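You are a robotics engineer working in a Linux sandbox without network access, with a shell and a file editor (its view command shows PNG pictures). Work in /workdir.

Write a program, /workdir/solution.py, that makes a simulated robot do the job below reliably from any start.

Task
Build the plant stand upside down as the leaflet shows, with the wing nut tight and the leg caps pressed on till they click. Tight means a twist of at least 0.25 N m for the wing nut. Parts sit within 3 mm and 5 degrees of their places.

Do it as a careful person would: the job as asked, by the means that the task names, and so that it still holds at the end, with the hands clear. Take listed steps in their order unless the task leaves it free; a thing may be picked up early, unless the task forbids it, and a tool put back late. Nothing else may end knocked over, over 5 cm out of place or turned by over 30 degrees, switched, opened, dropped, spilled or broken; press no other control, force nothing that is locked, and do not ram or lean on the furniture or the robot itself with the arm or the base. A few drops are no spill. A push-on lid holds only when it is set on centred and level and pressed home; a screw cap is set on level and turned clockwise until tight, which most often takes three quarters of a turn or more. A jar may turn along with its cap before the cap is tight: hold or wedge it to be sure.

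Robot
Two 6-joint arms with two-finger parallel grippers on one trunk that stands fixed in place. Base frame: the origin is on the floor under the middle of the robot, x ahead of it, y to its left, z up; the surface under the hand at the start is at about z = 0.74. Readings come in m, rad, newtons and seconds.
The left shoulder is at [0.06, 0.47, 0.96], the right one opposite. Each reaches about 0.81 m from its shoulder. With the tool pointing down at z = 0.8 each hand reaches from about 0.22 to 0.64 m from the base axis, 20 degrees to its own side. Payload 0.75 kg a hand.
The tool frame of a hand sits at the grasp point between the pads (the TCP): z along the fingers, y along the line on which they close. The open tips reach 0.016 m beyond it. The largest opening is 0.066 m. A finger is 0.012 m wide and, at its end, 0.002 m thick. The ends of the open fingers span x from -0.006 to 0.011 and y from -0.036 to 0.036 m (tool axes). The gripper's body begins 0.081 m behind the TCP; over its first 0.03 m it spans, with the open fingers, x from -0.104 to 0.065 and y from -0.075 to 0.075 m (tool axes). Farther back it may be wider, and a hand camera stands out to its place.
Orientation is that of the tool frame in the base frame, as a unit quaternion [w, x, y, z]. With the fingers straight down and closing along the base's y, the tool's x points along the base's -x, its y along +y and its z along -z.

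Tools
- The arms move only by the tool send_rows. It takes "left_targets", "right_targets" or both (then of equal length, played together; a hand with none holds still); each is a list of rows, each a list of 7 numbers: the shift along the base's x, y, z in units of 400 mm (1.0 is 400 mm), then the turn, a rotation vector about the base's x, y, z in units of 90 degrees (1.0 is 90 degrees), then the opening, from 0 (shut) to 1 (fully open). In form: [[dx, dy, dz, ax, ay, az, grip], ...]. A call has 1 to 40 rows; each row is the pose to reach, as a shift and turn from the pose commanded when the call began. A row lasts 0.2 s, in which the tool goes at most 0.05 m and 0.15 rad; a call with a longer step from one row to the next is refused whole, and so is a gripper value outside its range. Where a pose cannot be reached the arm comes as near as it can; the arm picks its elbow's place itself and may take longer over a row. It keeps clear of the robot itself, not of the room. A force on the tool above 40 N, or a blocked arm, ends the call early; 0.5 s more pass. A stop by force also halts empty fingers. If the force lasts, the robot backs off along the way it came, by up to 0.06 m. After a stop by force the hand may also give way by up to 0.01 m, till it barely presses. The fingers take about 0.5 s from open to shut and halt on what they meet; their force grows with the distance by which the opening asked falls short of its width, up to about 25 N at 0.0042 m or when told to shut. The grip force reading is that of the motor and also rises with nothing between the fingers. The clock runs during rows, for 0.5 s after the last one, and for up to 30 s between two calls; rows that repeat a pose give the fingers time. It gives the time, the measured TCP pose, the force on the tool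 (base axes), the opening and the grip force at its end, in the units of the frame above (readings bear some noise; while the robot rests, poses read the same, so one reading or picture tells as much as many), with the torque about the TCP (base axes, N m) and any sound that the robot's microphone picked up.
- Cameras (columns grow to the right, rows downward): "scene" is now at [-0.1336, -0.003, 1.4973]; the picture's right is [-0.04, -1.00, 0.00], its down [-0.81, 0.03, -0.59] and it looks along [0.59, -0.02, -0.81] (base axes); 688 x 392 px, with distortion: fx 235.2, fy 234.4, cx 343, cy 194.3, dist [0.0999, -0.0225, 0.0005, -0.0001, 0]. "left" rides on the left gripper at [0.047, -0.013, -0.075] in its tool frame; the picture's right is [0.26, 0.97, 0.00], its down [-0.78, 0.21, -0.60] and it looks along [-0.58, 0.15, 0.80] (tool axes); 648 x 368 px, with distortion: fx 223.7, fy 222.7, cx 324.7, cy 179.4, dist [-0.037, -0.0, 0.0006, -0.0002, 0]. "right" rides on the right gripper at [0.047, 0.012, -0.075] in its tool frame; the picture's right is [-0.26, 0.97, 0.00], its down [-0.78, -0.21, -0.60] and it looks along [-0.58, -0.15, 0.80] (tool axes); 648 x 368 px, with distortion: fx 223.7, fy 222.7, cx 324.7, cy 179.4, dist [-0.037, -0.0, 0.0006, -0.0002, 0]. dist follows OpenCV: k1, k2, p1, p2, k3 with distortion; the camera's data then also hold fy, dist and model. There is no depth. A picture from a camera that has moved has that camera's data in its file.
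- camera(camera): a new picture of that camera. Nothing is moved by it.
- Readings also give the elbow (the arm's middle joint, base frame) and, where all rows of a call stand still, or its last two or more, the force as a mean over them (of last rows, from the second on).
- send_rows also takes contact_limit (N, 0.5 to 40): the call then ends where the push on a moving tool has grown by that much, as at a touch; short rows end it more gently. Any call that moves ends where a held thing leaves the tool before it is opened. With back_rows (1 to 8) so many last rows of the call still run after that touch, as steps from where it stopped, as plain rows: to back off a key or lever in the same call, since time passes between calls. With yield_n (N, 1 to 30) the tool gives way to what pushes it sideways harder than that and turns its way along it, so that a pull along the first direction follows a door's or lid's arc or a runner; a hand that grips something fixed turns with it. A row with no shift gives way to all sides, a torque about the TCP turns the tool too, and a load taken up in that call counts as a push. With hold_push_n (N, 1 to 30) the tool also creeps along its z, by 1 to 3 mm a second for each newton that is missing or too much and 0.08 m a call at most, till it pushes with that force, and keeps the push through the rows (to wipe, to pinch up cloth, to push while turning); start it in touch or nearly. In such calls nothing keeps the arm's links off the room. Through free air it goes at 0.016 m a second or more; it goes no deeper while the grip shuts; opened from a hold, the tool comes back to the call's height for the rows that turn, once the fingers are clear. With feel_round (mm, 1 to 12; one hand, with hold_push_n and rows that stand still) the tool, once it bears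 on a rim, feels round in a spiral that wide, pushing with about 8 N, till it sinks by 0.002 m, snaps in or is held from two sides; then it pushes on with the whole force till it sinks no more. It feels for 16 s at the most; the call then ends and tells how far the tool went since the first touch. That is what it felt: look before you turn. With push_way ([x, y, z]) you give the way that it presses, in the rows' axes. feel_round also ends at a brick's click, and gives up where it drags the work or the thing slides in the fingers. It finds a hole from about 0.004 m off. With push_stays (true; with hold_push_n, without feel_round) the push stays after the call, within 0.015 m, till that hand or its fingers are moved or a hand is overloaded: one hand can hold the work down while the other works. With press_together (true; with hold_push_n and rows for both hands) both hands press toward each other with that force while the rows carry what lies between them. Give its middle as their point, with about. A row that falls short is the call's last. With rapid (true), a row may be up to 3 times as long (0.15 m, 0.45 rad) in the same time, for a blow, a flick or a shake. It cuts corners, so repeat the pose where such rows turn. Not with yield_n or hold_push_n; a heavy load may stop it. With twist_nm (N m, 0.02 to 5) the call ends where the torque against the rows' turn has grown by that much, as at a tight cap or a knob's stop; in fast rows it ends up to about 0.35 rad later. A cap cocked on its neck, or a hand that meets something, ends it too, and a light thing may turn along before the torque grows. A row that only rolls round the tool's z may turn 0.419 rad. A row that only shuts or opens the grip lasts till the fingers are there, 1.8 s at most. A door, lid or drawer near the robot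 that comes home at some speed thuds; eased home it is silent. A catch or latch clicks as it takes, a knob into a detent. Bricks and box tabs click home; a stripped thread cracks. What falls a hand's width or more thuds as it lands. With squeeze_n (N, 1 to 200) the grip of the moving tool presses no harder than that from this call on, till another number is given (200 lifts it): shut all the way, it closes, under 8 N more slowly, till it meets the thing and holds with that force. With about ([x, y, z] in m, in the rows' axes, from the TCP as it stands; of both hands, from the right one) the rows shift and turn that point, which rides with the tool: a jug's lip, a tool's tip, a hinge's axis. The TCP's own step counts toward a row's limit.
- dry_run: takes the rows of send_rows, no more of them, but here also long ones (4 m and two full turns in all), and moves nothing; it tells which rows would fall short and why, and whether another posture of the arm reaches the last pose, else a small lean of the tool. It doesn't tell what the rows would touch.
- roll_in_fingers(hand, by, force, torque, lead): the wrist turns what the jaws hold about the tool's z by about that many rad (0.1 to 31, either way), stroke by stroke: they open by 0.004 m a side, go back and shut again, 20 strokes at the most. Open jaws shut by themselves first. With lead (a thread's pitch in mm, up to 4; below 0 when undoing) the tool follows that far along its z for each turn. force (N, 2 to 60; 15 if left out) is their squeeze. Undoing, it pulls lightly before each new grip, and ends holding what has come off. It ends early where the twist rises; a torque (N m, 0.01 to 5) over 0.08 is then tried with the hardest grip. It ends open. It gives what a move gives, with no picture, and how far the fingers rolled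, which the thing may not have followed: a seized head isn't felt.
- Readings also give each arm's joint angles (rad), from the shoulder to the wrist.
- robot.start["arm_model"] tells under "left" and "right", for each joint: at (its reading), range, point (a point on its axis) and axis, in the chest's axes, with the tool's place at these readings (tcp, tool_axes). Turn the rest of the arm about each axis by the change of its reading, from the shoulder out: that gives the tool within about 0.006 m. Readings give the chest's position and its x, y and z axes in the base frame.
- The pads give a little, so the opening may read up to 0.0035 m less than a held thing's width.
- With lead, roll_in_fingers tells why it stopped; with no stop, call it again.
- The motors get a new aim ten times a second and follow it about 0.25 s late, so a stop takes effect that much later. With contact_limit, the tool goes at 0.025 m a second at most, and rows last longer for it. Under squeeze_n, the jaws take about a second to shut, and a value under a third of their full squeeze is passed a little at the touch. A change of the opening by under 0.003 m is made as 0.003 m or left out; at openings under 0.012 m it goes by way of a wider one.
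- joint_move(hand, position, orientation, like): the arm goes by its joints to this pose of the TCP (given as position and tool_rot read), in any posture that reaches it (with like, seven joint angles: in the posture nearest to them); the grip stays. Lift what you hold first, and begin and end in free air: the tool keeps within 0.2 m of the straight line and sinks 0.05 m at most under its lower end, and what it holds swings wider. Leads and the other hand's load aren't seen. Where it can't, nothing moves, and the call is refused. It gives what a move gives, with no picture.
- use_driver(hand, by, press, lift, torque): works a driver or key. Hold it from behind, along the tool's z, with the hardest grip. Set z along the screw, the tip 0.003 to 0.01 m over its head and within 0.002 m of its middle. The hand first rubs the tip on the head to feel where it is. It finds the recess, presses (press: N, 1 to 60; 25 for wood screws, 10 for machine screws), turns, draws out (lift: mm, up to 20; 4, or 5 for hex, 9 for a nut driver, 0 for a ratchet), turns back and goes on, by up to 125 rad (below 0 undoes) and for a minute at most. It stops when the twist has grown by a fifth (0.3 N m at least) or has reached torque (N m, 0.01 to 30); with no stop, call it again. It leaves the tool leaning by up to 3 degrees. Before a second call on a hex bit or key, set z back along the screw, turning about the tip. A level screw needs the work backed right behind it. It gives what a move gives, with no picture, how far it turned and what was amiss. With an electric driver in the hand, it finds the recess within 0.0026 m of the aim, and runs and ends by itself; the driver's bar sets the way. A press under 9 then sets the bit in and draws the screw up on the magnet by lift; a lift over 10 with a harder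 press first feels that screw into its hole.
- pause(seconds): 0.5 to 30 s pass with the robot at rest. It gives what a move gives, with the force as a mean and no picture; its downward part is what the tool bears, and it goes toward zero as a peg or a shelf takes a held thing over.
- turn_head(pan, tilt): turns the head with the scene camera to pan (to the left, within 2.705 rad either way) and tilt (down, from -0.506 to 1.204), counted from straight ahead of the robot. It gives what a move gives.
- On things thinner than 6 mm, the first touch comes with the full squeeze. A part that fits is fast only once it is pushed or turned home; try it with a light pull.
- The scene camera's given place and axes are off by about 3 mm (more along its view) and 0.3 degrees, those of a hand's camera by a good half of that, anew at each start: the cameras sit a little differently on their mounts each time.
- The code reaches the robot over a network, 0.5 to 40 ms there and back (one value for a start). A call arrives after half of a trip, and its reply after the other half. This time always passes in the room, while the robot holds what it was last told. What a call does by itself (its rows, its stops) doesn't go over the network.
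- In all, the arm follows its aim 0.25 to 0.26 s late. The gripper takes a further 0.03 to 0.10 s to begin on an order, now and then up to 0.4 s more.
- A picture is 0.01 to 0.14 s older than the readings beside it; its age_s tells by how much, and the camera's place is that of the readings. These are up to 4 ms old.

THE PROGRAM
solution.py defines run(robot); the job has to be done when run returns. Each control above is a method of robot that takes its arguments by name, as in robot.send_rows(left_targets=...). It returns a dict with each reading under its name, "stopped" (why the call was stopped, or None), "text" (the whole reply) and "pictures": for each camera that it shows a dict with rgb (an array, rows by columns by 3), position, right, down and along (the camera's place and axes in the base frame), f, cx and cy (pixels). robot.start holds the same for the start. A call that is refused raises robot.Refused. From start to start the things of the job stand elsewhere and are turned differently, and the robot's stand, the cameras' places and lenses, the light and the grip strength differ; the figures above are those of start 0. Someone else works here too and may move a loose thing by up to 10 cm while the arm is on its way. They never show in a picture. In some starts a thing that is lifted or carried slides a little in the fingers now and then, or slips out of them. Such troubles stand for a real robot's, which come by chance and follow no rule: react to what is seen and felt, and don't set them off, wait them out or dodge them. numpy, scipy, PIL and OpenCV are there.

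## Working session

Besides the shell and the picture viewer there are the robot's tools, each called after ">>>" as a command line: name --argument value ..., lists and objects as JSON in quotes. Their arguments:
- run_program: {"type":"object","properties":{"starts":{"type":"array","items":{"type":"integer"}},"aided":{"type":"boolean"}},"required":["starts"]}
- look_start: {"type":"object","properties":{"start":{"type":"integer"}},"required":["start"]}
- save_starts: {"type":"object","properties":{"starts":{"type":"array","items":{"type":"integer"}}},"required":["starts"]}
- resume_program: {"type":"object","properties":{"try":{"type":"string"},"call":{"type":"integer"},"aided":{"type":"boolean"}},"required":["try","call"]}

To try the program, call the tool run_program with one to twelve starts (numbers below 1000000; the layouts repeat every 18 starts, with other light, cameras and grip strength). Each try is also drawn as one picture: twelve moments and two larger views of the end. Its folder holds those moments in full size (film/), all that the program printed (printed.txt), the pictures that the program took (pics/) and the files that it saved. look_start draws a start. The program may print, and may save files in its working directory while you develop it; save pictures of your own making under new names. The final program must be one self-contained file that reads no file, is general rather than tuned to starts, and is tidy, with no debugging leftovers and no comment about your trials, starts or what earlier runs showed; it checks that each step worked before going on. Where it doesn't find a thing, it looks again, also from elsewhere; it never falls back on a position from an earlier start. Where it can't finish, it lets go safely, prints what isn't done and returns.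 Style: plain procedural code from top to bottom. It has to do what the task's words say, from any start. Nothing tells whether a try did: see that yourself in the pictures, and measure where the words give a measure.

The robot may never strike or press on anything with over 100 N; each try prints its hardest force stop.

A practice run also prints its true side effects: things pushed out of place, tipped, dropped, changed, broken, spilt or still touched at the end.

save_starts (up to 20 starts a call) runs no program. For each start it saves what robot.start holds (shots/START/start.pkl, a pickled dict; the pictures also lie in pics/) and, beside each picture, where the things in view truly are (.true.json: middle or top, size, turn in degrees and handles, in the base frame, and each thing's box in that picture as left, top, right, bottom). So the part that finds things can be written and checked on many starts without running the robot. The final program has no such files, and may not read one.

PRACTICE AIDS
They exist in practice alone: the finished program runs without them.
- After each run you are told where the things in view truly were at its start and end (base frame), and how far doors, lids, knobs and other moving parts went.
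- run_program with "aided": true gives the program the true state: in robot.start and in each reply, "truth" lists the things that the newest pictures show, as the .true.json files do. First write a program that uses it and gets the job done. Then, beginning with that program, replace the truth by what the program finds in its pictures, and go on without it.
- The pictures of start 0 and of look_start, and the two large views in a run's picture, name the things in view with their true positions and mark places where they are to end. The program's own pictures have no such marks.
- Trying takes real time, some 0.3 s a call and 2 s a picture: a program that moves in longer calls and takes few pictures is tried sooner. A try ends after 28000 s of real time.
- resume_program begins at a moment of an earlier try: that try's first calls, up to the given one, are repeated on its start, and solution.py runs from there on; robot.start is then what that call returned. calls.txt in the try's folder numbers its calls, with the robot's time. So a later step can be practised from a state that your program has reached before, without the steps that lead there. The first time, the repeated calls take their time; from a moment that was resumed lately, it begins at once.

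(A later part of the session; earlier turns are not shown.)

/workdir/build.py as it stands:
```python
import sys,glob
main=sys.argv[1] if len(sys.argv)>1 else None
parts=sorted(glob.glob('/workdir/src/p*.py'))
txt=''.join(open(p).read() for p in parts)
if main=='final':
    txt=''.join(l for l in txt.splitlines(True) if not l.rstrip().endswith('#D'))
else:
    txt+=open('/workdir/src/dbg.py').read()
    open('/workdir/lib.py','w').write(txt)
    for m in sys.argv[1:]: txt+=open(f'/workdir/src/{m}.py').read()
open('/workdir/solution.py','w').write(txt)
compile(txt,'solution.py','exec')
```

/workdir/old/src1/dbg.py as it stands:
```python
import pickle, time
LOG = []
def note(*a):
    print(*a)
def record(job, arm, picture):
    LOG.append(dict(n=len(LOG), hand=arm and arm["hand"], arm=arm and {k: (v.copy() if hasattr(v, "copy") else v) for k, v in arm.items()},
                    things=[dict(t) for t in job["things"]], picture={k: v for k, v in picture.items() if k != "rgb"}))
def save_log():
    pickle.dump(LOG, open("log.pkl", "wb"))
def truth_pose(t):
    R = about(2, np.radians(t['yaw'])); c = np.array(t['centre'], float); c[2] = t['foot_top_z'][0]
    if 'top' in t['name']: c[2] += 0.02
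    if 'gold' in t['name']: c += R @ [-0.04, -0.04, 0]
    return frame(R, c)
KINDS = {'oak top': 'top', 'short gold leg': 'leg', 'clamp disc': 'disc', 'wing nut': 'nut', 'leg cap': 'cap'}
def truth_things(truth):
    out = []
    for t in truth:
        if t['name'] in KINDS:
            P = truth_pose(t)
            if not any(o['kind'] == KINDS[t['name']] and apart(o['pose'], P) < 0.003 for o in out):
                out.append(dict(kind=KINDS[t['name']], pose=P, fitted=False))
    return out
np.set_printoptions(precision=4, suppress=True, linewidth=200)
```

```bash
cd /workdir && cat src/p9_build.py
```

```text
# ---------------------------------------------------------------- setting a part on the stand
# A seat is a part's pose in the frame of the top. The entry is the height above its seat at
# which a part first meets the pins, the stud or the post.

DISC_SEAT, NUT_SEAT, CAP_SEAT = PLATE_THICK, PLATE_THICK + HUB_HEIGHT, POST_HEIGHT - 0.0143
ENTRY = dict(leg=PIN_HEIGHT, disc=STUD_HEIGHT - DISC_SEAT, nut=STUD_HEIGHT - NUT_SEAT, cap=POST_HEIGHT - CAP_SEAT)
FOCUS = dict(leg=np.array([0.038, 0.038, 0.0]), disc=np.zeros(3), nut=np.zeros(3), cap=np.zeros(3))


def sight_error(view, model, pose, others, focus):
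    """How well a fit in this view would place the focus sideways."""
    points, _, normals = visible_edges(view, model, pose, others)
    slopes = edge_slopes(view, pose, points, normals)
    spread = np.linalg.inv(slopes.T @ slopes + trust(0.005, 0.005, 0.003, 0.02, 0.02, 0.05))
    effect = np.c_[np.eye(3), np.cross(np.eye(3), focus).T][:2]
    return np.sqrt(np.trace(effect @ spread @ effect.T))


def seat_costs(job, arm, kind, seats, grasps):
    """What it costs to bring a part to each seat with each grasp."""
    top = job["top"]
    poses = (top["pose"] @ seats)[:, None] @ grasps
    blocks = [(top["model"]["boxes"], top["pose"]), TRUNK] + job["fixtures"]
    costs = hand_costs(arm, blocks, poses.reshape(-1, 4, 4), WIDTH[kind]).reshape(poses.shape[:2])
    costs[~reachable(arm, shifted(poses, UP * (ENTRY[kind] + 0.018)), 0.01)] = np.inf
    if kind == "leg":
        view = dict(arm["lens"], blind=finger_mask(arm["lens"], arm["mount"], WIDTH[kind]))
        for k, j in zip(*np.nonzero(np.isfinite(costs))):
            torque = gravity_torque(arm["hand"], backward(arm["hand"], poses[k, j]), burden_of(kind, grasps[j]))[1]
            leg, stand = inverse(grasps[j] @ arm["mount"]), inverse(shifted(poses[k, j], UP * 0.016) @ arm["mount"]) @ top["pose"]
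            error = np.hypot(sight_error(view, MODELS[kind], leg, (), FOCUS[kind]),
                             sight_error(view, top["model"], stand, [(MODELS[kind]["solids"], leg)], place_of(seats[k], FOCUS[kind])))
            costs[k, j] += error / 0.0004 + 1.2 * max(0, torque - SHOULDER_STRENGTH + 0.4)
            note("   option", j % 4, round(PITCHES[j // 4], 2), "torque", round(torque, 1), "sight", mm(error), round(costs[k, j], 2)) if VERBOSE else 0  #D
    return costs


def misfit(kind, place, pose):
    """Shift and turn of a part's focus away from its place."""
    focus = frame(np.eye(3), FOCUS[kind])
    return difference(place @ focus, pose @ focus)


def sight_seat(job, arm, seat, model):
    """Where the held part belongs, as the hand camera sees it now. Round parts may keep their turn."""
    view, kind = hand_view(job, arm), arm["load"]["kind"]
    if not check_hold(job, arm, view):
        raise Setback("the %s does not sit well in the fingers" % kind)
    place = see_again(job, view, job["top"], model) @ seat
    return place @ upright(0, 0, 0, yaw_of(inverse(place) @ held_pose(arm))) if kind in ("disc", "nut") else place


def align(job, arm, seat, model, offset):
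    """Steer the held part to just above its entry; gives its place."""
    kind = arm["load"]["kind"]
    arm["burden"] = burden_of(kind, inverse(arm["hold"]))
    for look in range(8):
        place = shifted(sight_seat(job, arm, seat, model), offset)
        above = shifted(place, UP * (ENTRY[kind] + 0.004))
        error = misfit(kind, above, held_pose(arm))
        note("  align", look, mm(error)) if VERBOSE else 0  #D
        if np.linalg.norm(error * (1, 1, 0.12, 0.012, 0.012, 0.05 if kind == "leg" else 0.015)) < 0.0006 + 0.0001 * look:
            note("  aligned", look, mm(error), "call", job["calls"])  #D
            return place
        goal, focus = above @ inverse(arm["hold"]), place_of(arm["hold"], FOCUS[kind])
        if error[2] < -0.002:
            settle(job, arm, shifted(tool_pose(arm), -UP * error[2]), focus)
        settle(job, arm, goal, focus, 0.0005)
    raise Setback("the %s cannot be lined up with its place" % kind)


def bear_down(job, arm, goal, focus, push):
    """Move toward a goal while pushing down with this force."""
    mass, centre = burden_of(arm["load"]["kind"], inverse(arm["hold"]))
    arm["burden"] = (mass - push / 9.81, centre)
    steer(job, arm, goal, focus, free=False)


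def sink(job, arm, place, height, hardest):
    """Lower the held part to this height over its place; where it sticks, push a little harder."""
    goal, focus, push = place @ inverse(arm["hold"]), place_of(arm["hold"], FOCUS[arm["load"]["kind"]]), 0
    now = (place_of(tool_pose(arm), focus) - place_of(goal, focus))[2]
    trace = []  #D
    while now > height + 0.0007 and push <= hardest:
        bear_down(job, arm, shifted(goal, UP * max(now - 0.003, height - 0.0015)), focus, push)
        before, now = now, (place_of(tool_pose(arm), focus) - place_of(goal, focus))[2]
        trace.append("%d:%.1f" % (push, 1000 * now))  #D
        push = 0 if before - now > 0.0012 else push + 3
    note("  sink", *trace)  #D


def insert(job, arm, seat, model, depth):
    """Line the held part up and lower it till it is this deep in; if it lands on the rim, lift it and try again."""
    kind = arm["load"]["kind"]
    for trial in range(5):
        offset = 0.0007 * about(2, 2.1 * trial)[:, 0] * (trial > 1)
        place = align(job, arm, seat, model, offset)
        sink(job, arm, place, ENTRY[kind] - depth - 0.002, 6 if kind != "nut" else 3)
        place = sight_seat(job, arm, seat, model)
        error = misfit(kind, place, held_pose(arm))
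        note("  in", mm(error))  #D
        if error[2] < ENTRY[kind] - depth and np.hypot(*error[:2]) < 0.0015 and np.hypot(*error[3:5]) < 0.06:
            return place
    raise Setback("the %s does not go on" % kind)


def bring(job, arm, kind, seats, grasps, more_costs=0):
    """Fetch a part and carry it over one of these seats, which is returned."""
    costs = seat_costs(job, arm, kind, seats, grasps) + more_costs
    grasp = fetch(job, arm, kind, grasps, costs.min(0), job["top"]["pose"] @ seats[0])
    seat = seats[costs[:, grasp].argmin()]
    goal = shifted(job["top"]["pose"] @ seat, UP * (ENTRY[kind] + 0.017)) @ inverse(arm["hold"])
    note(" bring", arm["hand"], kind, "cost", round(costs[:, grasp].min(), 2), "torque", round(gravity_torque(arm["hand"], backward(arm["hand"], goal), arm["burden"])[1], 1), "r", round(np.linalg.norm((goal[:3, 3] - SHOULDER[arm["hand"]])[:2]), 3))  #D
    if kind != "leg" or apart(held_pose(arm), job["top"]["pose"] @ seat) > 0.015:
        travel(job, arm, goal)
    return seat


def build_in(job, thing, seat):
    job["things"] = [other for other in job["things"] if other is not thing]
    job["top"]["model"] = joined_model(job["top"]["model"], placed_model(thing["model"], seat))
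    job["built"].append((thing["kind"], seat))


def confirm(job, arm, thing, seat, model=None):
    """Look whether the part that was let go sits in its place."""
    view, kind = hand_view(job, arm), thing["kind"]
    place = see_again(job, view, job["top"], model) @ seat
    fit = max((fit_resting(job, view, thing, pose, 2) for pose in (place, thing["pose"])), key=merit)
    error = misfit(kind, place, fit["pose"])
    note(" confirm", kind, fit["count"], round(fit["share"], 2), mm(error), "call", job["calls"])  #D
    if not convincing(fit):
        thing["dropped"] = True
        lose(thing)
        raise Setback("the %s is not in its place" % kind)
    thing["pose"] = fit["pose"]
    if np.abs(error[:3]).max() > 0.0022 or np.hypot(*error[3:5]) > 0.045:
        raise Setback("the %s is not right down" % kind)
    build_in(job, thing, seat)


# ---------------------------------------------------------------- getting ready

def get_bearings(job):
    """Find the table and all parts, and calibrate both arms."""
    if job["table"] is None or job["top"]["pose"] is None:
        view = scene_view(job)
        find_table(job, view)
        find_fixtures(job, view)
        find_things(job, view, ("top", "leg", "disc"))
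    find_missing(job, ["top"])
    for hand in HANDS:
        if not job[hand]["calibrated"]:
            calibrate_arm(job, job[hand])
    find_missing(job, list(PATCHES))


def share_out(top_pose):
    """Hand, seat and reach for each corner: two to an arm, the farther one first."""
    reach = {hand: [np.linalg.norm(((top_pose @ seat)[:3, 3] - SHOULDER[hand])[:2]) for seat in SEATS] for hand in HANDS}
    order = np.argsort(np.subtract(reach["left"], reach["right"]))
    return [(hand, SEATS[k], reach[hand][k]) for hand, corners in zip(HANDS, (order[:2], order[2:]))
            for k in sorted(corners, key=lambda k: -reach[hand][k])]


def site_cost(job, pose, spare):
    """The longest reach to a corner, if the top is on the table and the left hand can stand upright over the stud."""
    over_stud = frame(pointing_down(0), pose[:3, 3] + UP * 0.065)
    wrist = backward("left", over_stud)[2] - job["left"]["offsets"][2]
    if wrist < JOINT_LOW[2] + 0.04 + 10 * spare or inside_table(job, apply(pose, box_corners(MODELS["top"]["boxes"][0]))).min() < spare - 0.025:
        return np.inf
    return max(0.53, *[reach for _, _, reach in share_out(pose)])


def in_the_way(job, start, site):
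    blocks = [surroundings(nudged(start, difference(start, site) * share), TOP_HALF) for share in np.linspace(0, 1, 7)]
    things = [thing for thing in job["things"] if thing is not job["top"] and thing["pose"] is not None and thing["pose"][2, 3] < TABLE + 0.015]
    return [thing for thing in things if clearance(blocks, apply(thing["pose"], thing["model"]["points"])[None])[0] < 0.01], blocks


def place_top(job):
    """Draw the top by its stud to where both arms can work on it."""
    top = job["top"]
    for _ in range(8):
        find_missing(job, ["top"])
        sites = [upright(x, y, top["pose"][2, 3], yaw_of(top["pose"])) for x in np.arange(0.35, 0.52, 0.01) for y in np.arange(-0.04, 0.15, 0.01)]
        costs = np.array([site_cost(job, site, 0.012) + 0.05 * apart(site, top["pose"]) for site in sites])
        if site_cost(job, top["pose"], 0) <= costs.min() + (0.06 if job["built"] else 0.018):
            return
        site = min((sites[k] for k in np.argsort(costs)[:20]),
                   key=lambda site: site_cost(job, site, 0.012) + 0.05 * apart(site, top["pose"]) + 0.008 * len(in_the_way(job, top["pose"], site)[0]))
        blockers, blocks = in_the_way(job, top["pose"], site)
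        note("site", site[:2, 3], round(site_cost(job, site, 0.012), 3), "now", round(site_cost(job, top["pose"], 0), 3), [thing["kind"] for thing in blockers])  #D
        if blockers:
            if not any(put_aside(job, thing, blocks + [surroundings(site, TOP_HALF + 0.04)]) for thing in blockers):
                raise Setback("the way for the top cannot be cleared")
            continue
        costs = [pick_costs(job, job[hand], top, GRASPS["top"]) + hand_costs(job[hand], obstacles(job, [top]), site @ GRASPS["top"], WIDTH["top"])
                 for hand in HANDS]
        if np.isinf(costs).all():
            raise Setback("the stud is out of reach")
        which, grasp = np.unravel_index(np.argmin(costs), np.shape(costs))
        take_hold(job, job[HANDS[which]], top, GRASPS["top"][grasp])
        slide(job, job[HANDS[which]], site)
        see_again(job, hand_view(job, job[HANDS[which]]), top)
    raise Setback("the top does not stay in its place")


def share_caps(job):
    """Give the left arm two caps while the bare top can serve to pass them over."""
    left, grasps = job["left"], GRASPS["cap"][np.abs(GRASPS["cap"][:, 2, 2]) > 0.999]
    for _ in range(8):
        find_missing(job, ["top", "cap"])
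        by_stand = [surroundings(job["top"]["pose"], TOP_HALF + 0.04)]
        caps = sorted(loose(job, "cap"), key=lambda cap: reach_to(left, cap))[:2]
        far = [cap for cap in caps if pick_costs(job, left, cap, GRASPS["cap"]).min() > 0.8 and reach_to(left, cap) > 0.55]
        near = [cap for cap in caps if reach_to(left, cap) > 0.55 or clearance(by_stand, cap["pose"][None, None, :3, 3])[0] < 0.01]
        if far:
            if not relocate(job, job["right"], far[0], left, GRASPS["cap"][np.abs(GRASPS["cap"][:, 2, 2]) > 0.98]):
                make_ready(job, job["right"], far[0], grasps)
        elif near:
            if not relocate(job, left, near[0], left, grasps, by_stand):
                make_ready(job, left, near[0], grasps)
        else:
            return
    raise Setback("the caps cannot be shared out")


# ---------------------------------------------------------------- the steps of the leaflet

def next_corner(job, kind):
    """The arm and the leg's seat at the next corner that lacks a part of this kind."""
    done = [seat for built, seat in job["built"] if built == kind]
    return next((job[hand], seat) for hand, seat, _ in share_out(job["top"]["pose"]) if all(apart(seat, other) > 0.01 for other in done))


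def fit_leg(job):
    place_top(job)
    arm, seat = next_corner(job, "leg")
    bring(job, arm, "leg", seat[None], GRASPS["leg"])
    leg = arm["load"]
    sink(job, arm, insert(job, arm, seat, None, 0.003), 0, 6)
    let_go(job, arm)
    confirm(job, arm, leg, seat)


def fit_disc(job):
    place_top(job)
    arm, grasps = job["left"], GRASPS["disc"][np.abs(GRASPS["disc"][:, 2, 2]) > 0.95]
    seat = bring(job, arm, "disc", upright(0, 0, DISC_SEAT, ALL_ROUND), grasps)
    disc = arm["load"]
    sink(job, arm, insert(job, arm, seat, None, 0.004), 0, 6)
    let_go(job, arm)
    confirm(job, arm, disc, upright(0, 0, DISC_SEAT))


def roll(job, arm, by):
    """Turn the wrist alone. The nut shifts a little in the fingers, which may stop the call."""
    try:
        follow(job, arm, [true_joints(arm) + (0, 0, 0, 0, 0, by)], free=False)
    except Setback as setback:
        note("  roll", setback, arm["opening"])  #D
        if arm["opening"] < 0.012:
            raise


def start_nut(job, arm):
    """Set the nut on the stud, give it nearly a turn, and try with a light pull whether the thread has taken."""
    seats = upright(0, 0, NUT_SEAT, np.arange(48) * np.pi / 24)
    rolls = backward("left", (job["top"]["pose"] @ seats)[:, None] @ SCREWING_GRASPS)[..., 5] - arm["offsets"][5]
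    seat = bring(job, arm, "nut", seats, SCREWING_GRASPS, np.abs(rolls + 2.7))
    for _ in range(3):
        insert(job, arm, seat, None, -0.0012)
        arm["burden"] = (-0.25, TIP)
        for _ in range(3):
            if arm["joints"][5] < 2.7:
                roll(job, arm, 2.9 - arm["joints"][5])
        height, arm["burden"] = tool_pose(arm)[2, 3], (0.25, TIP)
        steer(job, arm, shifted(tool_pose(arm), UP * 0.003), TIP, free=False)
        note("  pull", mm(tool_pose(arm)[2, 3] - height), "op", arm["opening"])  #D
        if not holding(arm) and arm["opening"] < 0.012:
            raise Setback("the nut has slipped")
        if tool_pose(arm)[2, 3] < height + 0.0025:
            arm["load"].update(pose=held_pose(arm), threaded=True)
            arm.update(load=None, burden=NO_BURDEN)
            follow(job, arm, [true_joints(arm)], free=False)
            return
        raise_load(job, arm, 0.006)
        roll(job, arm, -2.7 - arm["joints"][5])
    raise Setback("the thread does not take")


def sight_nut(job, arm, nut):
    """The nut's pose on the stud and its height over its seat."""
    view = hand_view(job, arm)
    stand, back = see_again(job, view, job["top"]), inverse(view["pose"])
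    height = (inverse(job["top"]["pose"]) @ nut["pose"])[2, 3]
    prior, others = trust(0.0003, 0.0003, 0.002, 0.005, 0.005, 0.3), neighbours(job, view, nut)
    trials = sweep(view, nut["model"], stand @ upright(0, 0, np.clip(height, NUT_SEAT, STUD_HEIGHT)), 0.003, ALL_ROUND / 2)[:3]
    fit = max((refine(view, nut["model"], back @ stand @ upright(0, 0, height, yaw_of(inverse(stand) @ trial)), prior, others)
               for trial in trials), key=merit)
    if not convincing(fit):
        raise Setback("the nut is not to be seen on the stud")
    nut["pose"] = job["top"]["pose"] @ inverse(stand) @ view["pose"] @ fit["pose"]
    note("  nut", fit["count"], round(fit["share"], 2), mm((inverse(stand) @ view["pose"] @ fit["pose"])[:3, 3] - UP * NUT_SEAT), end=" ")  #D
    return view["pose"] @ fit["pose"], (inverse(stand) @ view["pose"] @ fit["pose"])[2, 3] - NUT_SEAT


def fit_nut(job):
    """Run the nut down in half turns, the last ones in small steps, till the wrist feels it tight."""
    arm, nut = job["left"], next(thing for thing in job["things"] if thing["kind"] == "nut")
    if not nut["threaded"]:
        place_top(job)
        start_nut(job, arm)
    else:
        set_opening(job, arm, FULL_OPENING)
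        travel(job, arm, backed(min(nut["pose"] @ SCREWING_GRASPS, key=lambda pose: abs(backward("left", pose)[5])), HOVER))
    for _ in range(24):
        set_opening(job, arm, FULL_OPENING)
        if arm["joints"][5] > 0:
            roll(job, arm, -0.5 - arm["joints"][5])
        seen, height = sight_nut(job, arm, nut)
        goals = seen @ SCREWING_GRASPS
        rolls = backward("left", goals)[:, 5] - arm["offsets"][5]
        roll(job, arm, rolls[np.argmin(rolls + 10 * (rolls < -2.9))] - arm["joints"][5])
        goal = goals[np.argmin(rolls + 10 * (rolls < -2.9))]
        if np.linalg.norm((goal - tool_pose(arm))[:3, 3]) > 0.008:
            glide(job, arm, goal)
        settle(job, arm, goal, TIP * (0, 0, 1), 0.0007)
        set_opening(job, arm, 0)
        note("q5", round(arm["joints"][5], 2), "op", arm["opening"], end=" ")  #D
        while arm["joints"][5] < 2.8 and arm["twist"] < 0.5:
            roll(job, arm, 0.07 if height < 0.002 else 2.9 - arm["joints"][5])
            note("%.2f/%.2f/%.1f" % (arm["joints"][5], arm["twist"], 1000 * arm["opening"]), end=" ") if arm["twist"] > 0.14 or height > 0.002 else 0  #D
        note()  #D
        if arm["twist"] >= 0.5:
            follow(job, arm, [true_joints(arm)], free=False)
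            set_opening(job, arm, FULL_OPENING)
            if sight_nut(job, arm, nut)[1] < 0.0015:
                glide(job, arm, backed(tool_pose(arm), HOVER))
                build_in(job, nut, inverse(job["top"]["pose"]) @ nut["pose"])
                return
    raise Setback("the nut does not get tight")


def fit_cap(job):
    find_missing(job, ["top"])
    arm, corner = next_corner(job, "cap")
    model = dict(job["top"]["model"], edges=placed_model(MODELS["leg"], corner)["edges"])
    seat = bring(job, arm, "cap", corner @ upright(0, 0, CAP_SEAT, QUARTERS), GRASPS["cap"])
    cap, job["heard"] = arm["load"], ""
    place = insert(job, arm, seat, model, 0.004)
    sink(job, arm, place, 0, 3)
    for push in (10, 15, 20, 25, 30):
        if "snap" not in job["heard"]:
            bear_down(job, arm, shifted(tool_pose(arm), -UP * 0.002), TIP, push)
            note("  press", push, mm(misfit("cap", place, held_pose(arm))[:3]), arm["force"], job["heard"])  #D
    clicked = "snap" in job["heard"]
    let_go(job, arm)
    if not clicked:
        raise Setback("the cap has not clicked")
    confirm(job, arm, cap, seat, model)


# ---------------------------------------------------------------- the whole job

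def put_back(job, arm):
    """Set down what the hand holds, on a free spot if there is one."""
    thing = arm["load"]
    if thing is job["top"] or held_pose(arm)[2, 3] < TABLE + 0.004:
        return let_go(job, arm)
    if job["top"]["pose"] is not None:
        raise_load(job, arm, 0.015)
    thing["pose"] = held_pose(arm)
    by_stand = [surroundings(job["top"]["pose"], TOP_HALF + 0.01)] if job["top"]["pose"] is not None else []
    plan = choose_spot(job, arm, thing, inverse(arm["hold"])[None], np.zeros(1), np.eye(4), arm, GRASPS["cap"][:0], by_stand)
    if plan and not arm["stuck"]:
        arm["stuck"] = True
        set_down(job, arm, plan[1])
    else:
        sink(job, arm, shifted(held_pose(arm), UP * (TABLE - held_pose(arm)[2, 3])), 0, 6)
        let_go(job, arm)
        thing["dropped"] = True
    arm["stuck"] = False


def free_hands(job):
    """After a setback: set down what is still held, and note what has slipped out."""
    for hand in HANDS:
        arm = job[hand]
        if arm["load"] and holding(arm):
            put_back(job, arm)
        elif arm["load"]:
            arm["load"]["dropped"] = arm["load"] is not job["top"]
            lose(arm["load"], held_pose(arm)[:3, 3])
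            arm.update(load=None, burden=NO_BURDEN, stuck=False)
            open_and_leave(job, arm)
        elif arm["grip"] == 0:
            arm["burden"] = NO_BURDEN
            open_and_leave(job, arm)


def attempt(job, step):
    """Take a step up to eight times; gives what stood in its way the last time, or None."""
    trouble = None
    for _ in range(8):
        note("==", step.__name__, "call", job["calls"], "t", round(time.process_time()))  #D
        try:
            free_hands(job)
            step(job)
            return None
        except Setback as setback:
            trouble = setback
            note("SETBACK", setback, "call", job["calls"])  #D
    return trouble


def withdraw(job):
    free_hands(job)
    for hand in HANDS:
        park(job, job[hand])


def begin(robot):
    kinds = ["top"] + 4 * ["leg"] + ["disc", "nut"] + 4 * ["cap"]
    things = [{"kind": kind, "model": MODELS[kind], "pose": None, "last place": None, "dropped": False, "threaded": False} for kind in kinds]
    job = dict(robot=robot, things=things, top=things[0], built=[], table=None, fixtures=[], heard="", chance=np.random.default_rng(0))
    for hand in HANDS:
        job[hand] = dict(hand=hand, offsets=np.zeros(6), bias=np.zeros((2, 6)), mount=CAMERA_MOUNT[hand], calibrated=False,
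                         parked=False, stuck=False, grip=1.0, width=0.0, load=None, hold=None, burden=NO_BURDEN)
    take_readings(job, robot.start)
    for hand in HANDS:
        calibrate_mount(job[hand], robot.start["pictures"][hand])
        take_charge(job, job[hand])
    return job


STEPS = ([("finding the parts", get_bearings), ("placing the top", place_top), ("sharing out the caps", share_caps)]
         + 4 * [("a leg", fit_leg)] + [("the disc", fit_disc), ("the wing nut", fit_nut)] + 4 * [("a cap", fit_cap)])


def run(robot):
    job = begin(robot)
    robot.turn_head(pan=0.0, tilt=0.95)
    job["calls"] += 1  #D
    for k, (_, step) in enumerate(STEPS):
        trouble = attempt(job, step)
        if trouble:
            print("Stopped, because %s. Not done: %s." % (trouble, ", ".join(name for name, _ in STEPS[k:])))
            break
    else:
        print("The stand is built.")
    attempt(job, withdraw)
```

```bash
cd /workdir && cat src/dbg.py src/xrun.py fake.py off.py mont.py
```

```text
import pickle, time
LOG, LAGS, VERBOSE = [], [], False
def note(*a, **k):
    print(*a, **k)
def mm(x): return (np.array(x)*1000).round(1)
def light(t): return {k: v for k, v in t.items() if k != "model"}
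def record(job, arm, picture):
    a = arm and {k: (light(v) if k == "load" and v else v) for k, v in arm.items() if k != "lens"}
    LOG.append(dict(n=len(LOG), call=job.get("calls"), hand=arm and arm["hand"], arm=a, things=[light(t) for t in job["things"]], built=list(job.get("built", [])),
                    table=job.get("table"), fixtures=job["fixtures"], picture={k: v for k, v in picture.items() if k != "rgb"}))
    job["calls"] = job.get("calls", -1) + 1
def save_log():
    pickle.dump(LOG, open("log.pkl", "wb")); pickle.dump(LAGS, open("lags.pkl", "wb"))
def truth_pose(t):
    R = about(2, np.radians(t['yaw'])); c = np.array(t['centre'], float); c[2] = t['foot_top_z'][0]
    if 'top' in t['name']: c[2] += 0.02
    if 'gold' in t['name']: c += R @ [-0.04, -0.04, 0]
    return frame(R, c)
KINDS = {'oak top': 'top', 'short gold leg': 'leg', 'clamp disc': 'disc', 'wing nut': 'nut', 'leg cap': 'cap'}
def truth_things(truth):
    out = []
    for t in truth:
        if t['name'] in KINDS:
            P = truth_pose(t)
            if not any(o['kind'] == KINDS[t['name']] and apart(o['pose'], P) < 0.003 for o in out):
                out.append(dict(kind=KINDS[t['name']], pose=P, model=MODELS[KINDS[t['name']]]))
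    return out
np.set_printoptions(precision=4, suppress=True, linewidth=200)

_run = run
def run(robot):
    try:
        _run(robot)
    finally:
        save_log()
"""Planner check without the robot: perfect tracking and perfect sight."""
import sys,time,lib,traceback
from lib import *
from sv import surveys
S=surveys()
class Robot:
    class Refused(Exception): pass
    def turn_head(self,**k): pass
def setup(s):
    d=S[s]; st=pickle.load(open(f'shots/{s%18}/start.pkl','rb'))
    robot=Robot(); robot.start=st
    lib.take_charge=lambda job,arm: arm.update(aim=arm['joints'])
    lib.note=lambda *a,**k: None
    job=begin(robot); v=make_view(d['picture']); find_table(job,v); find_fixtures(job,v)
    T=truth_things(d['start']+d['truth'])
    for t in job['things']:
        c=[u for u in T if u['kind']==t['kind']]
        if c: t['pose']=c[0]['pose']; T=[u for u in T if u is not c[0]]
        else: t['pose']=upright(0.3,-0.5,0.74); print('missing',t['kind'])
    def follow(job,arm,track,pace=0,free=True):
        q=np.vstack([true_joints(arm),np.array(track)])
        if arm['load'] and arm['burden'][0]>0.3 and free:
            back=np.minimum(np.diff(q[:,1]),0)@overloaded(arm['hand'],q[:-1],arm['burden'])
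            if back<-0.012: print('   HEAVY BACK',round(back,3))
        arm['joints']=q[-1].copy(); job['calls']+=1
        if not free and arm['load'] and arm['burden'][0]<-0.9: job['heard']+='snap'
    def set_opening(job,arm,o):
        arm['grip']=min(1,o/.066); arm['opening']=min(o,.066) if o else arm['width']-0.001
    lib.follow=follow; lib.set_opening=set_opening
    lib.hand_view=lambda job,arm: None
    lib.see_again=lambda job,view,thing,model=None: thing['pose']
    lib.check_hold=lambda job,arm,view: True
    lib.confirm=lambda job,arm,thing,seat,model=None: build_in(job,thing,seat)
    def nut(job):
        arm=job['left']; seats = upright(0, 0, NUT_SEAT, np.arange(48) * np.pi / 24)
        rolls = backward("left", (job["top"]["pose"] @ seats)[:, None] @ SCREWING_GRASPS)[..., 5]
        seat = bring(job, arm, "nut", seats, SCREWING_GRASPS, np.abs(rolls + 2.7)); n=arm['load']; let_go(job,arm); build_in(job,n,seat)
    def note(*a,**k):
        if str(a[0]).strip() in KEEP: print(*a,**k)
    lib.note=note
    return job,nut
KEEP=('relocate','drag','SETBACK','site','bring','tight way')
if __name__=='__main__':
    for s in map(int,sys.argv[1:]):
        print('#',s); t0=time.time(); job,nut=setup(s)
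        for name,step in STEPS[1:]:
            try: (nut if step is fit_nut else step)(job)
            except Setback as e: print('FAILED',name,e, traceback.format_exc().splitlines()[-6:-2:2]); break
        print('time',round(time.time()-t0),'calls',job['calls'])
from lib import *
from mont import mont, loadpics
import glob, json
def mm(x): return (np.array(x)*1000).round(1)
def load(run):
    L=pickle.load(open(f'runs/{run}/log.pkl','rb'))
    F=[f for f in sorted(glob.glob(f'runs/{run}/pics/*.png'),key=lambda f:int(f.split('/')[-1].split('_')[0])) if not f.split('/')[-1].startswith('000_')]
    if len(F)!=len(L): print('count',len(F),len(L))
    for e,f in zip(L,F): e['file']=f
    return L
def restore(e):
    p=dict(e['picture']); p['rgb']=cv2.imread(e['file'])[...,::-1].copy()
    job=dict(things=e['things'],fixtures=[],left=dict(load=None),right=dict(load=None))
    job['top']=next((t for t in e['things'] if t['kind']=='top'),None)
    if e['arm'] is None:
        v=make_view(p); v['rgb']=p['rgb']; return job,None,v
    arm=dict(e['arm']); job[arm['hand']]=arm
    if arm['load']: arm['load']=min([t for t in e['things'] if t['kind']==arm['load']['kind'] and t['pose'] is not None],key=lambda t:np.abs(t['pose']-arm['load']['pose']).sum())
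    v=make_view(p,tool_pose(arm)@arm['mount']); v['blind']=finger_mask(v,arm['mount'],arm['opening']); v['rgb']=p['rgb']
    return job,arm,v
def draw(v,items,s=2,gamma=0.7):
    im=cv2.resize((255*(v['rgb'][...,::-1]/255.)**gamma).astype(np.uint8),None,fx=s,fy=s,interpolation=cv2.INTER_CUBIC)
    for model,pose,others in items:
        P,uv,n=visible_edges(v,model,pose,others)
        if len(P)==0: continue
        o,st=nearest_edges(v,uv,n,1)
        for p,a,b in zip(uv,o,st):
            cv2.circle(im,(int((p[0]+.5)*s*16-8),int((p[1]+.5)*s*16-8)),14,(0,255,0) if abs(a)<1 and b>0.06 else (0,0,255),-1,cv2.LINE_AA,4)
    return im
import cv2,numpy as np,sys
def mont(files,out,cols=2,s=1.0,rot=False,gamma=1.0,crop=None):
    ims=[]
    for f in files:
        i=cv2.imread(f) if isinstance(f,str) else f
        if crop: i=i[crop[1]:crop[3],crop[0]:crop[2]]
        if rot: i=i[::-1,::-1]
        if gamma!=1: i=(255*(i/255.)**gamma).astype(np.uint8)
        if s!=1: i=cv2.resize(i,None,fx=s,fy=s,interpolation=cv2.INTER_CUBIC if s>1 else cv2.INTER_AREA)
        ims.append(np.ascontiguousarray(i))
    H=max(i.shape[0] for i in ims);W=max(i.shape[1] for i in ims)
    ims=[cv2.copyMakeBorder(i,0,H-i.shape[0],0,W-i.shape[1],cv2.BORDER_CONSTANT) for i in ims]
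    while len(ims)%cols: ims.append(ims[0]*0)
    cv2.imwrite(out,np.vstack([np.hstack(ims[i:i+cols]) for i in range(0,len(ims),cols)]))
import json,glob,os
def loadpics(run):
    out=[]
    for f in sorted(glob.glob(f'runs/{run}/pics/*.png')):
        p=json.load(open(f[:-4]+'.json')); p['rgb']=cv2.imread(f)[...,::-1].copy(); p['name']=os.path.basename(f)[:-4]
        for k in ('position','right','down','along','dist'): p[k]=np.array(p[k],float)
        out.append(p)
    return out
```

```bash
cd /workdir && ls old/src1 && rm src/x[1-8].py && python build.py xrun
```

```text
dbg.py
p1_geometry.py
p2_models.py
p3_vision.py
p4_motion.py
p5_look.py
x1.py
x2.py
x3.py
x4.py
x5.py
x6.py
x7.py
x8.py
```

>>> run_program --starts '[52,44]' --aided true

```text
start 52: the program ran to its end; ended at 2049 s after 1185 calls; force stops 0; side effects: none; picture: runs/019_start52/film.png
truly, at the start (base frame, m): oak top middle [0.381, 0.032, 0.764], turned -87.0 degrees; short gold leg middle [0.596, 0.369, 0.8], turned -86.0 degrees; short gold leg middle [0.559, -0.315, 0.8], turned 86.0 degrees; short gold leg middle [0.554, -0.198, 0.8], turned 1.0 degrees; short gold leg middle [0.444, 0.284, 0.8], turned -76.0 degrees; clamp disc middle [0.396, 0.436, 0.748], turned 14.0 degrees; leg cap middle [0.364, -0.472, 0.75], turned -112.0 degrees; leg cap middle [0.457, -0.348, 0.75], turned -23.0 degrees; leg cap middle [0.266, -0.195, 0.75], turned 168.0 degrees; leg cap middle [0.599, -0.409, 0.75], turned -5.0 degrees; wing nut middle [0.305, 0.295, 0.753], turned 48.0 degrees; leaflet middle [0.739, 0.077, 0.873], turned -85.0 degrees
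truly, at the end (base frame, m): oak top middle [0.366, -0.011, 0.764], turned -87.0 degrees; short gold leg middle [0.306, 0.042, 0.82], turned -87.0 degrees; short gold leg middle [0.311, -0.071, 0.82], turned 3.0 degrees; short gold leg middle [0.426, -0.066, 0.82], turned 93.0 degrees; short gold leg middle [0.421, 0.048, 0.82], turned -177.0 degrees; clamp disc middle [0.367, -0.012, 0.771], turned 129.0 degrees; leg cap middle [0.364, -0.472, 0.75], turned -112.0 degrees; leg cap middle [0.486, 0.198, 0.75], turned 44.0 degrees; leg cap middle [0.401, 0.171, 0.75], turned -177.0 degrees; leg cap middle [0.599, -0.409, 0.75], turned -5.0 degrees; wing nut middle [0.366, -0.011, 0.791], turned 150.0 degrees
ll 640
 bring left cap cost 0.07 torque 5.4 r 0.548
  aligned 7 [ -0.5   1.1   3.2 -10.6  -7.6   2. ] call 677
  sink 0:18.4 0:14.6 0:13.3 0:13.7 3:14.1 6:13.2
  in [ 2.5 -0.9 10.8 -1.1  9.5  3. ]
SETBACK the cap cannot be lined up with its place call 723
== fit_cap call 723 t 37
 took left cap [0.399 0.176 0.74 ] lean 0.0 op 0.0223 [0.  0.3 1. ] call 736
 bring left cap cost 0.07 torque 5.4 r 0.548
  aligned 2 [ 0.1  0.6  2.   5.8 -2.   2.4] call 747
  sink 0:19.5 3:13.7 0:13.4 3:13.1 6:13.0
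  in [ 2.1 -0.4 10.7 -7.4 15.2 -1.9]
SETBACK the cap cannot be lined up with its place call 790
== fit_cap call 790 t 38
 took left cap [0.399 0.177 0.74 ] lean 0.0 op 0.0223 [ 0.1 -0.9  0.4] call 803
 bring left cap cost 0.07 torque 5.4 r 0.548
  aligned 1 [-0.1  0.   1.6  2.7 -4.8  1.4] call 812
  sink 0:15.5 0:14.0 0:16.0 3:13.8 0:13.9 3:13.7 6:13.5
  in [  2.2   0.5  10.8 -14.   14.2  -1.9]
SETBACK the cap cannot be lined up with its place call 850
== fit_cap call 850 t 39
 took left cap [0.4   0.177 0.74 ] lean 0.0 op 0.0223 [ 0.2  0.1 -0.1] call 863
 bring left cap cost 0.07 torque 5.4 r 0.548
SETBACK the cap cannot be lined up with its place call 903
== fit_cap call 903 t 40
 took left cap [0.4   0.177 0.74 ] lean 0.0 op 0.0223 [-0.   0.9 -0.8] call 916
 bring left cap cost 0.07 torque 5.4 r 0.548
  hold cap 57 0.97 [ 0.  -0.  -3.5 -1.2 -1.6  0.2]
SETBACK the cap cannot be lined up with its place call 958
== fit_cap call 958 t 41
 took left cap [0.401 0.175 0.74 ] lean 0.0 op 0.0223 [-0.4  0.6 -0.4] call 973
 bring left cap cost 0.07 torque 5.4 r 0.548
SETBACK the cap cannot be lined up with its place call 1012
== fit_cap call 1012 t 42
 took left cap [0.401 0.177 0.74 ] lean 0.0 op 0.0223 [-0.1 -0.4 -0.3] call 1025
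 bring left cap cost 0.07 torque 5.4 r 0.547
  aligned 5 [ 0.8 -0.3 -0.3  3.8  4.5  1. ] call 1049
  sink 0:12.7 0:12.5 3:12.5 6:12.4
  in [ 0.4 -0.  13.1 -9.  -3.8 -0.8]
SETBACK the cap cannot be lined up with its place call 1094
== fit_cap call 1094 t 44
 took left cap [0.4   0.176 0.74 ] lean 0.0 op 0.0223 [-0.1  0.5 -0.4] call 1109
 bring left cap cost 0.07 torque 5.4 r 0.548
  hold cap 53 0.96 [ 0.1 -0.  -2.1 -0.7 -3.1  1. ]
  aligned 4 [-0.2  0.5  1.9  0.3 -7.8  0.8] call 1134
  sink 0:19.3 3:15.8 0:13.8 0:13.8 3:13.8 6:13.7
  in [ 1.1 -1.7 11.4  7.9 14.7 -1.5]
SETBACK the cap cannot be lined up with its place call 1176
Stopped, because the cap cannot be lined up with its place. Not done: a cap, a cap, a cap, a cap.
== withdraw call 1176 t 45

start 44: the program ran to its end; ended at 1061 s after 723 calls; force stops 0; side effects: none; picture: runs/019_start44/film.png
truly, at the start (base frame, m): oak top middle [0.4, 0.032, 0.764], turned -86.0 degrees; short gold leg middle [0.37, 0.254, 0.8], turned 33.0 degrees; short gold leg middle [0.414, -0.216, 0.8], turned -101.0 degrees; short gold leg middle [0.572, -0.235, 0.8], turned 123.0 degrees; short gold leg middle [0.528, 0.258, 0.8], turned -126.0 degrees; clamp disc middle [0.377, 0.47, 0.748], turned -121.0 degrees; leg cap middle [0.301, -0.179, 0.75], turned 169.0 degrees; leg cap middle [0.328, -0.321, 0.75], turned -158.0 degrees; leg cap middle [0.423, -0.348, 0.75], turned 67.0 degrees; leg cap middle [0.302, -0.46, 0.75], turned -63.0 degrees; wing nut middle [0.509, 0.378, 0.753], turned -30.0 degrees
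truly, at the end (base frame, m): oak top middle [0.366, -0.008, 0.764], turned -86.0 degrees; short gold leg middle [0.37, 0.254, 0.8], turned 33.0 degrees; short gold leg middle [0.428, -0.217, 0.8], turned -111.0 degrees; short gold leg middle [0.572, -0.235, 0.8], turned 123.0 degrees; short gold leg middle [0.528, 0.258, 0.8], turned -126.0 degrees; clamp disc middle [0.377, 0.47, 0.748], turned -121.0 degrees; leg cap middle [0.301, -0.179, 0.75], turned 169.0 degrees; leg cap middle [0.342, -0.326, 0.75], turned -164.0 degrees; leg cap middle [0.423, -0.348, 0.75], turned 67.0 degrees; leg cap middle [0.302, -0.46, 0.75], turned -63.0 degrees; wing nut middle [0.509, 0.378, 0.753], turned -30.0 degrees
n 0.0 op 0.0222 [-0.1 -0.3 -0.1] call 469
SETBACK the caps cannot be shared out call 479
== share_caps call 479 t 25
 relocate right cap to [ 0.344 -0.328  0.74 ]
 took right cap [ 0.344 -0.328  0.74 ] lean 0.0 op 0.0222 [-0.2 -0.1 -0.2] call 484
 relocate right cap to [ 0.344 -0.328  0.74 ]
 took right cap [ 0.344 -0.328  0.74 ] lean 0.0 op 0.0222 [ 0.2  0.1 -0.3] call 499
 relocate right cap to [ 0.344 -0.328  0.74 ]
 took right cap [ 0.346 -0.327  0.74 ] lean 0.0 op 0.0222 [ 0.4  0.1 -0.2] call 514
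 relocate right cap to [ 0.344 -0.328  0.74 ]
 took right cap [ 0.344 -0.327  0.74 ] lean 0.0 op 0.0222 [-0.8  0.1 -0.2] call 529
 relocate right cap to [ 0.344 -0.328  0.74 ]
 took right cap [ 0.344 -0.328  0.74 ] lean 0.0 op 0.0222 [-0.9 -0.   0.3] call 545
 relocate right cap to [ 0.344 -0.328  0.74 ]
 took right cap [ 0.345 -0.328  0.74 ] lean 0.0 op 0.0222 [-0.2 -0.   0. ] call 561
 relocate right cap to [ 0.344 -0.328  0.74 ]
 took right cap [ 0.343 -0.329  0.74 ] lean 0.0 op 0.0222 [0.6 0.1 0.3] call 576
 relocate right cap to [ 0.344 -0.328  0.74 ]
 took right cap [ 0.344 -0.328  0.74 ] lean 0.0 op 0.0222 [ 0.5  0.4 -0.3] call 591
SETBACK the caps cannot be shared out call 601
== share_caps call 601 t 28
 relocate right cap to [ 0.344 -0.328  0.74 ]
 took right cap [ 0.344 -0.328  0.74 ] lean 0.0 op 0.0222 [0.3 0.1 0.2] call 607
 relocate right cap to [ 0.344 -0.328  0.74 ]
 took right cap [ 0.344 -0.328  0.74 ] lean 0.01 op 0.0222 [ 0.9 -0.6  0. ] call 622
 relocate right cap to [ 0.344 -0.328  0.74 ]
 took right cap [ 0.344 -0.329  0.74 ] lean 0.0 op 0.0222 [-0.3  0.1  0.6] call 637
 relocate right cap to [ 0.344 -0.328  0.74 ]
 took right cap [ 0.344 -0.329  0.74 ] lean 0.0 op 0.0222 [ 0.1  0.1 -0.6] call 652
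 relocate right cap to [ 0.344 -0.328  0.74 ]
 took right cap [ 0.344 -0.328  0.74 ] lean 0.0 op 0.0222 [-0.2 -0.2 -0.8] call 667
 relocate right cap to [ 0.344 -0.328  0.74 ]
 took right cap [ 0.344 -0.328  0.74 ] lean 0.0 op 0.0222 [-0.3  0.1 -0.3] call 682
 relocate right cap to [ 0.344 -0.328  0.74 ]
 took right cap [ 0.344 -0.328  0.74 ] lean 0.0 op 0.0222 [-0.1 -0.4  0.6] call 697
 relocate right cap to [ 0.344 -0.328  0.74 ]
 took right cap [ 0.344 -0.327  0.74 ] lean 0.0 op 0.0222 [-0.  -0.   0.4] call 712
SETBACK the caps cannot be shared out call 722
Stopped, because the caps cannot be shared out. Not done: sharing out the caps, a leg, a leg, a leg, a leg, the disc, the wing nut, a cap, a cap, a cap, a cap.
== withdraw call 722 t 32
```

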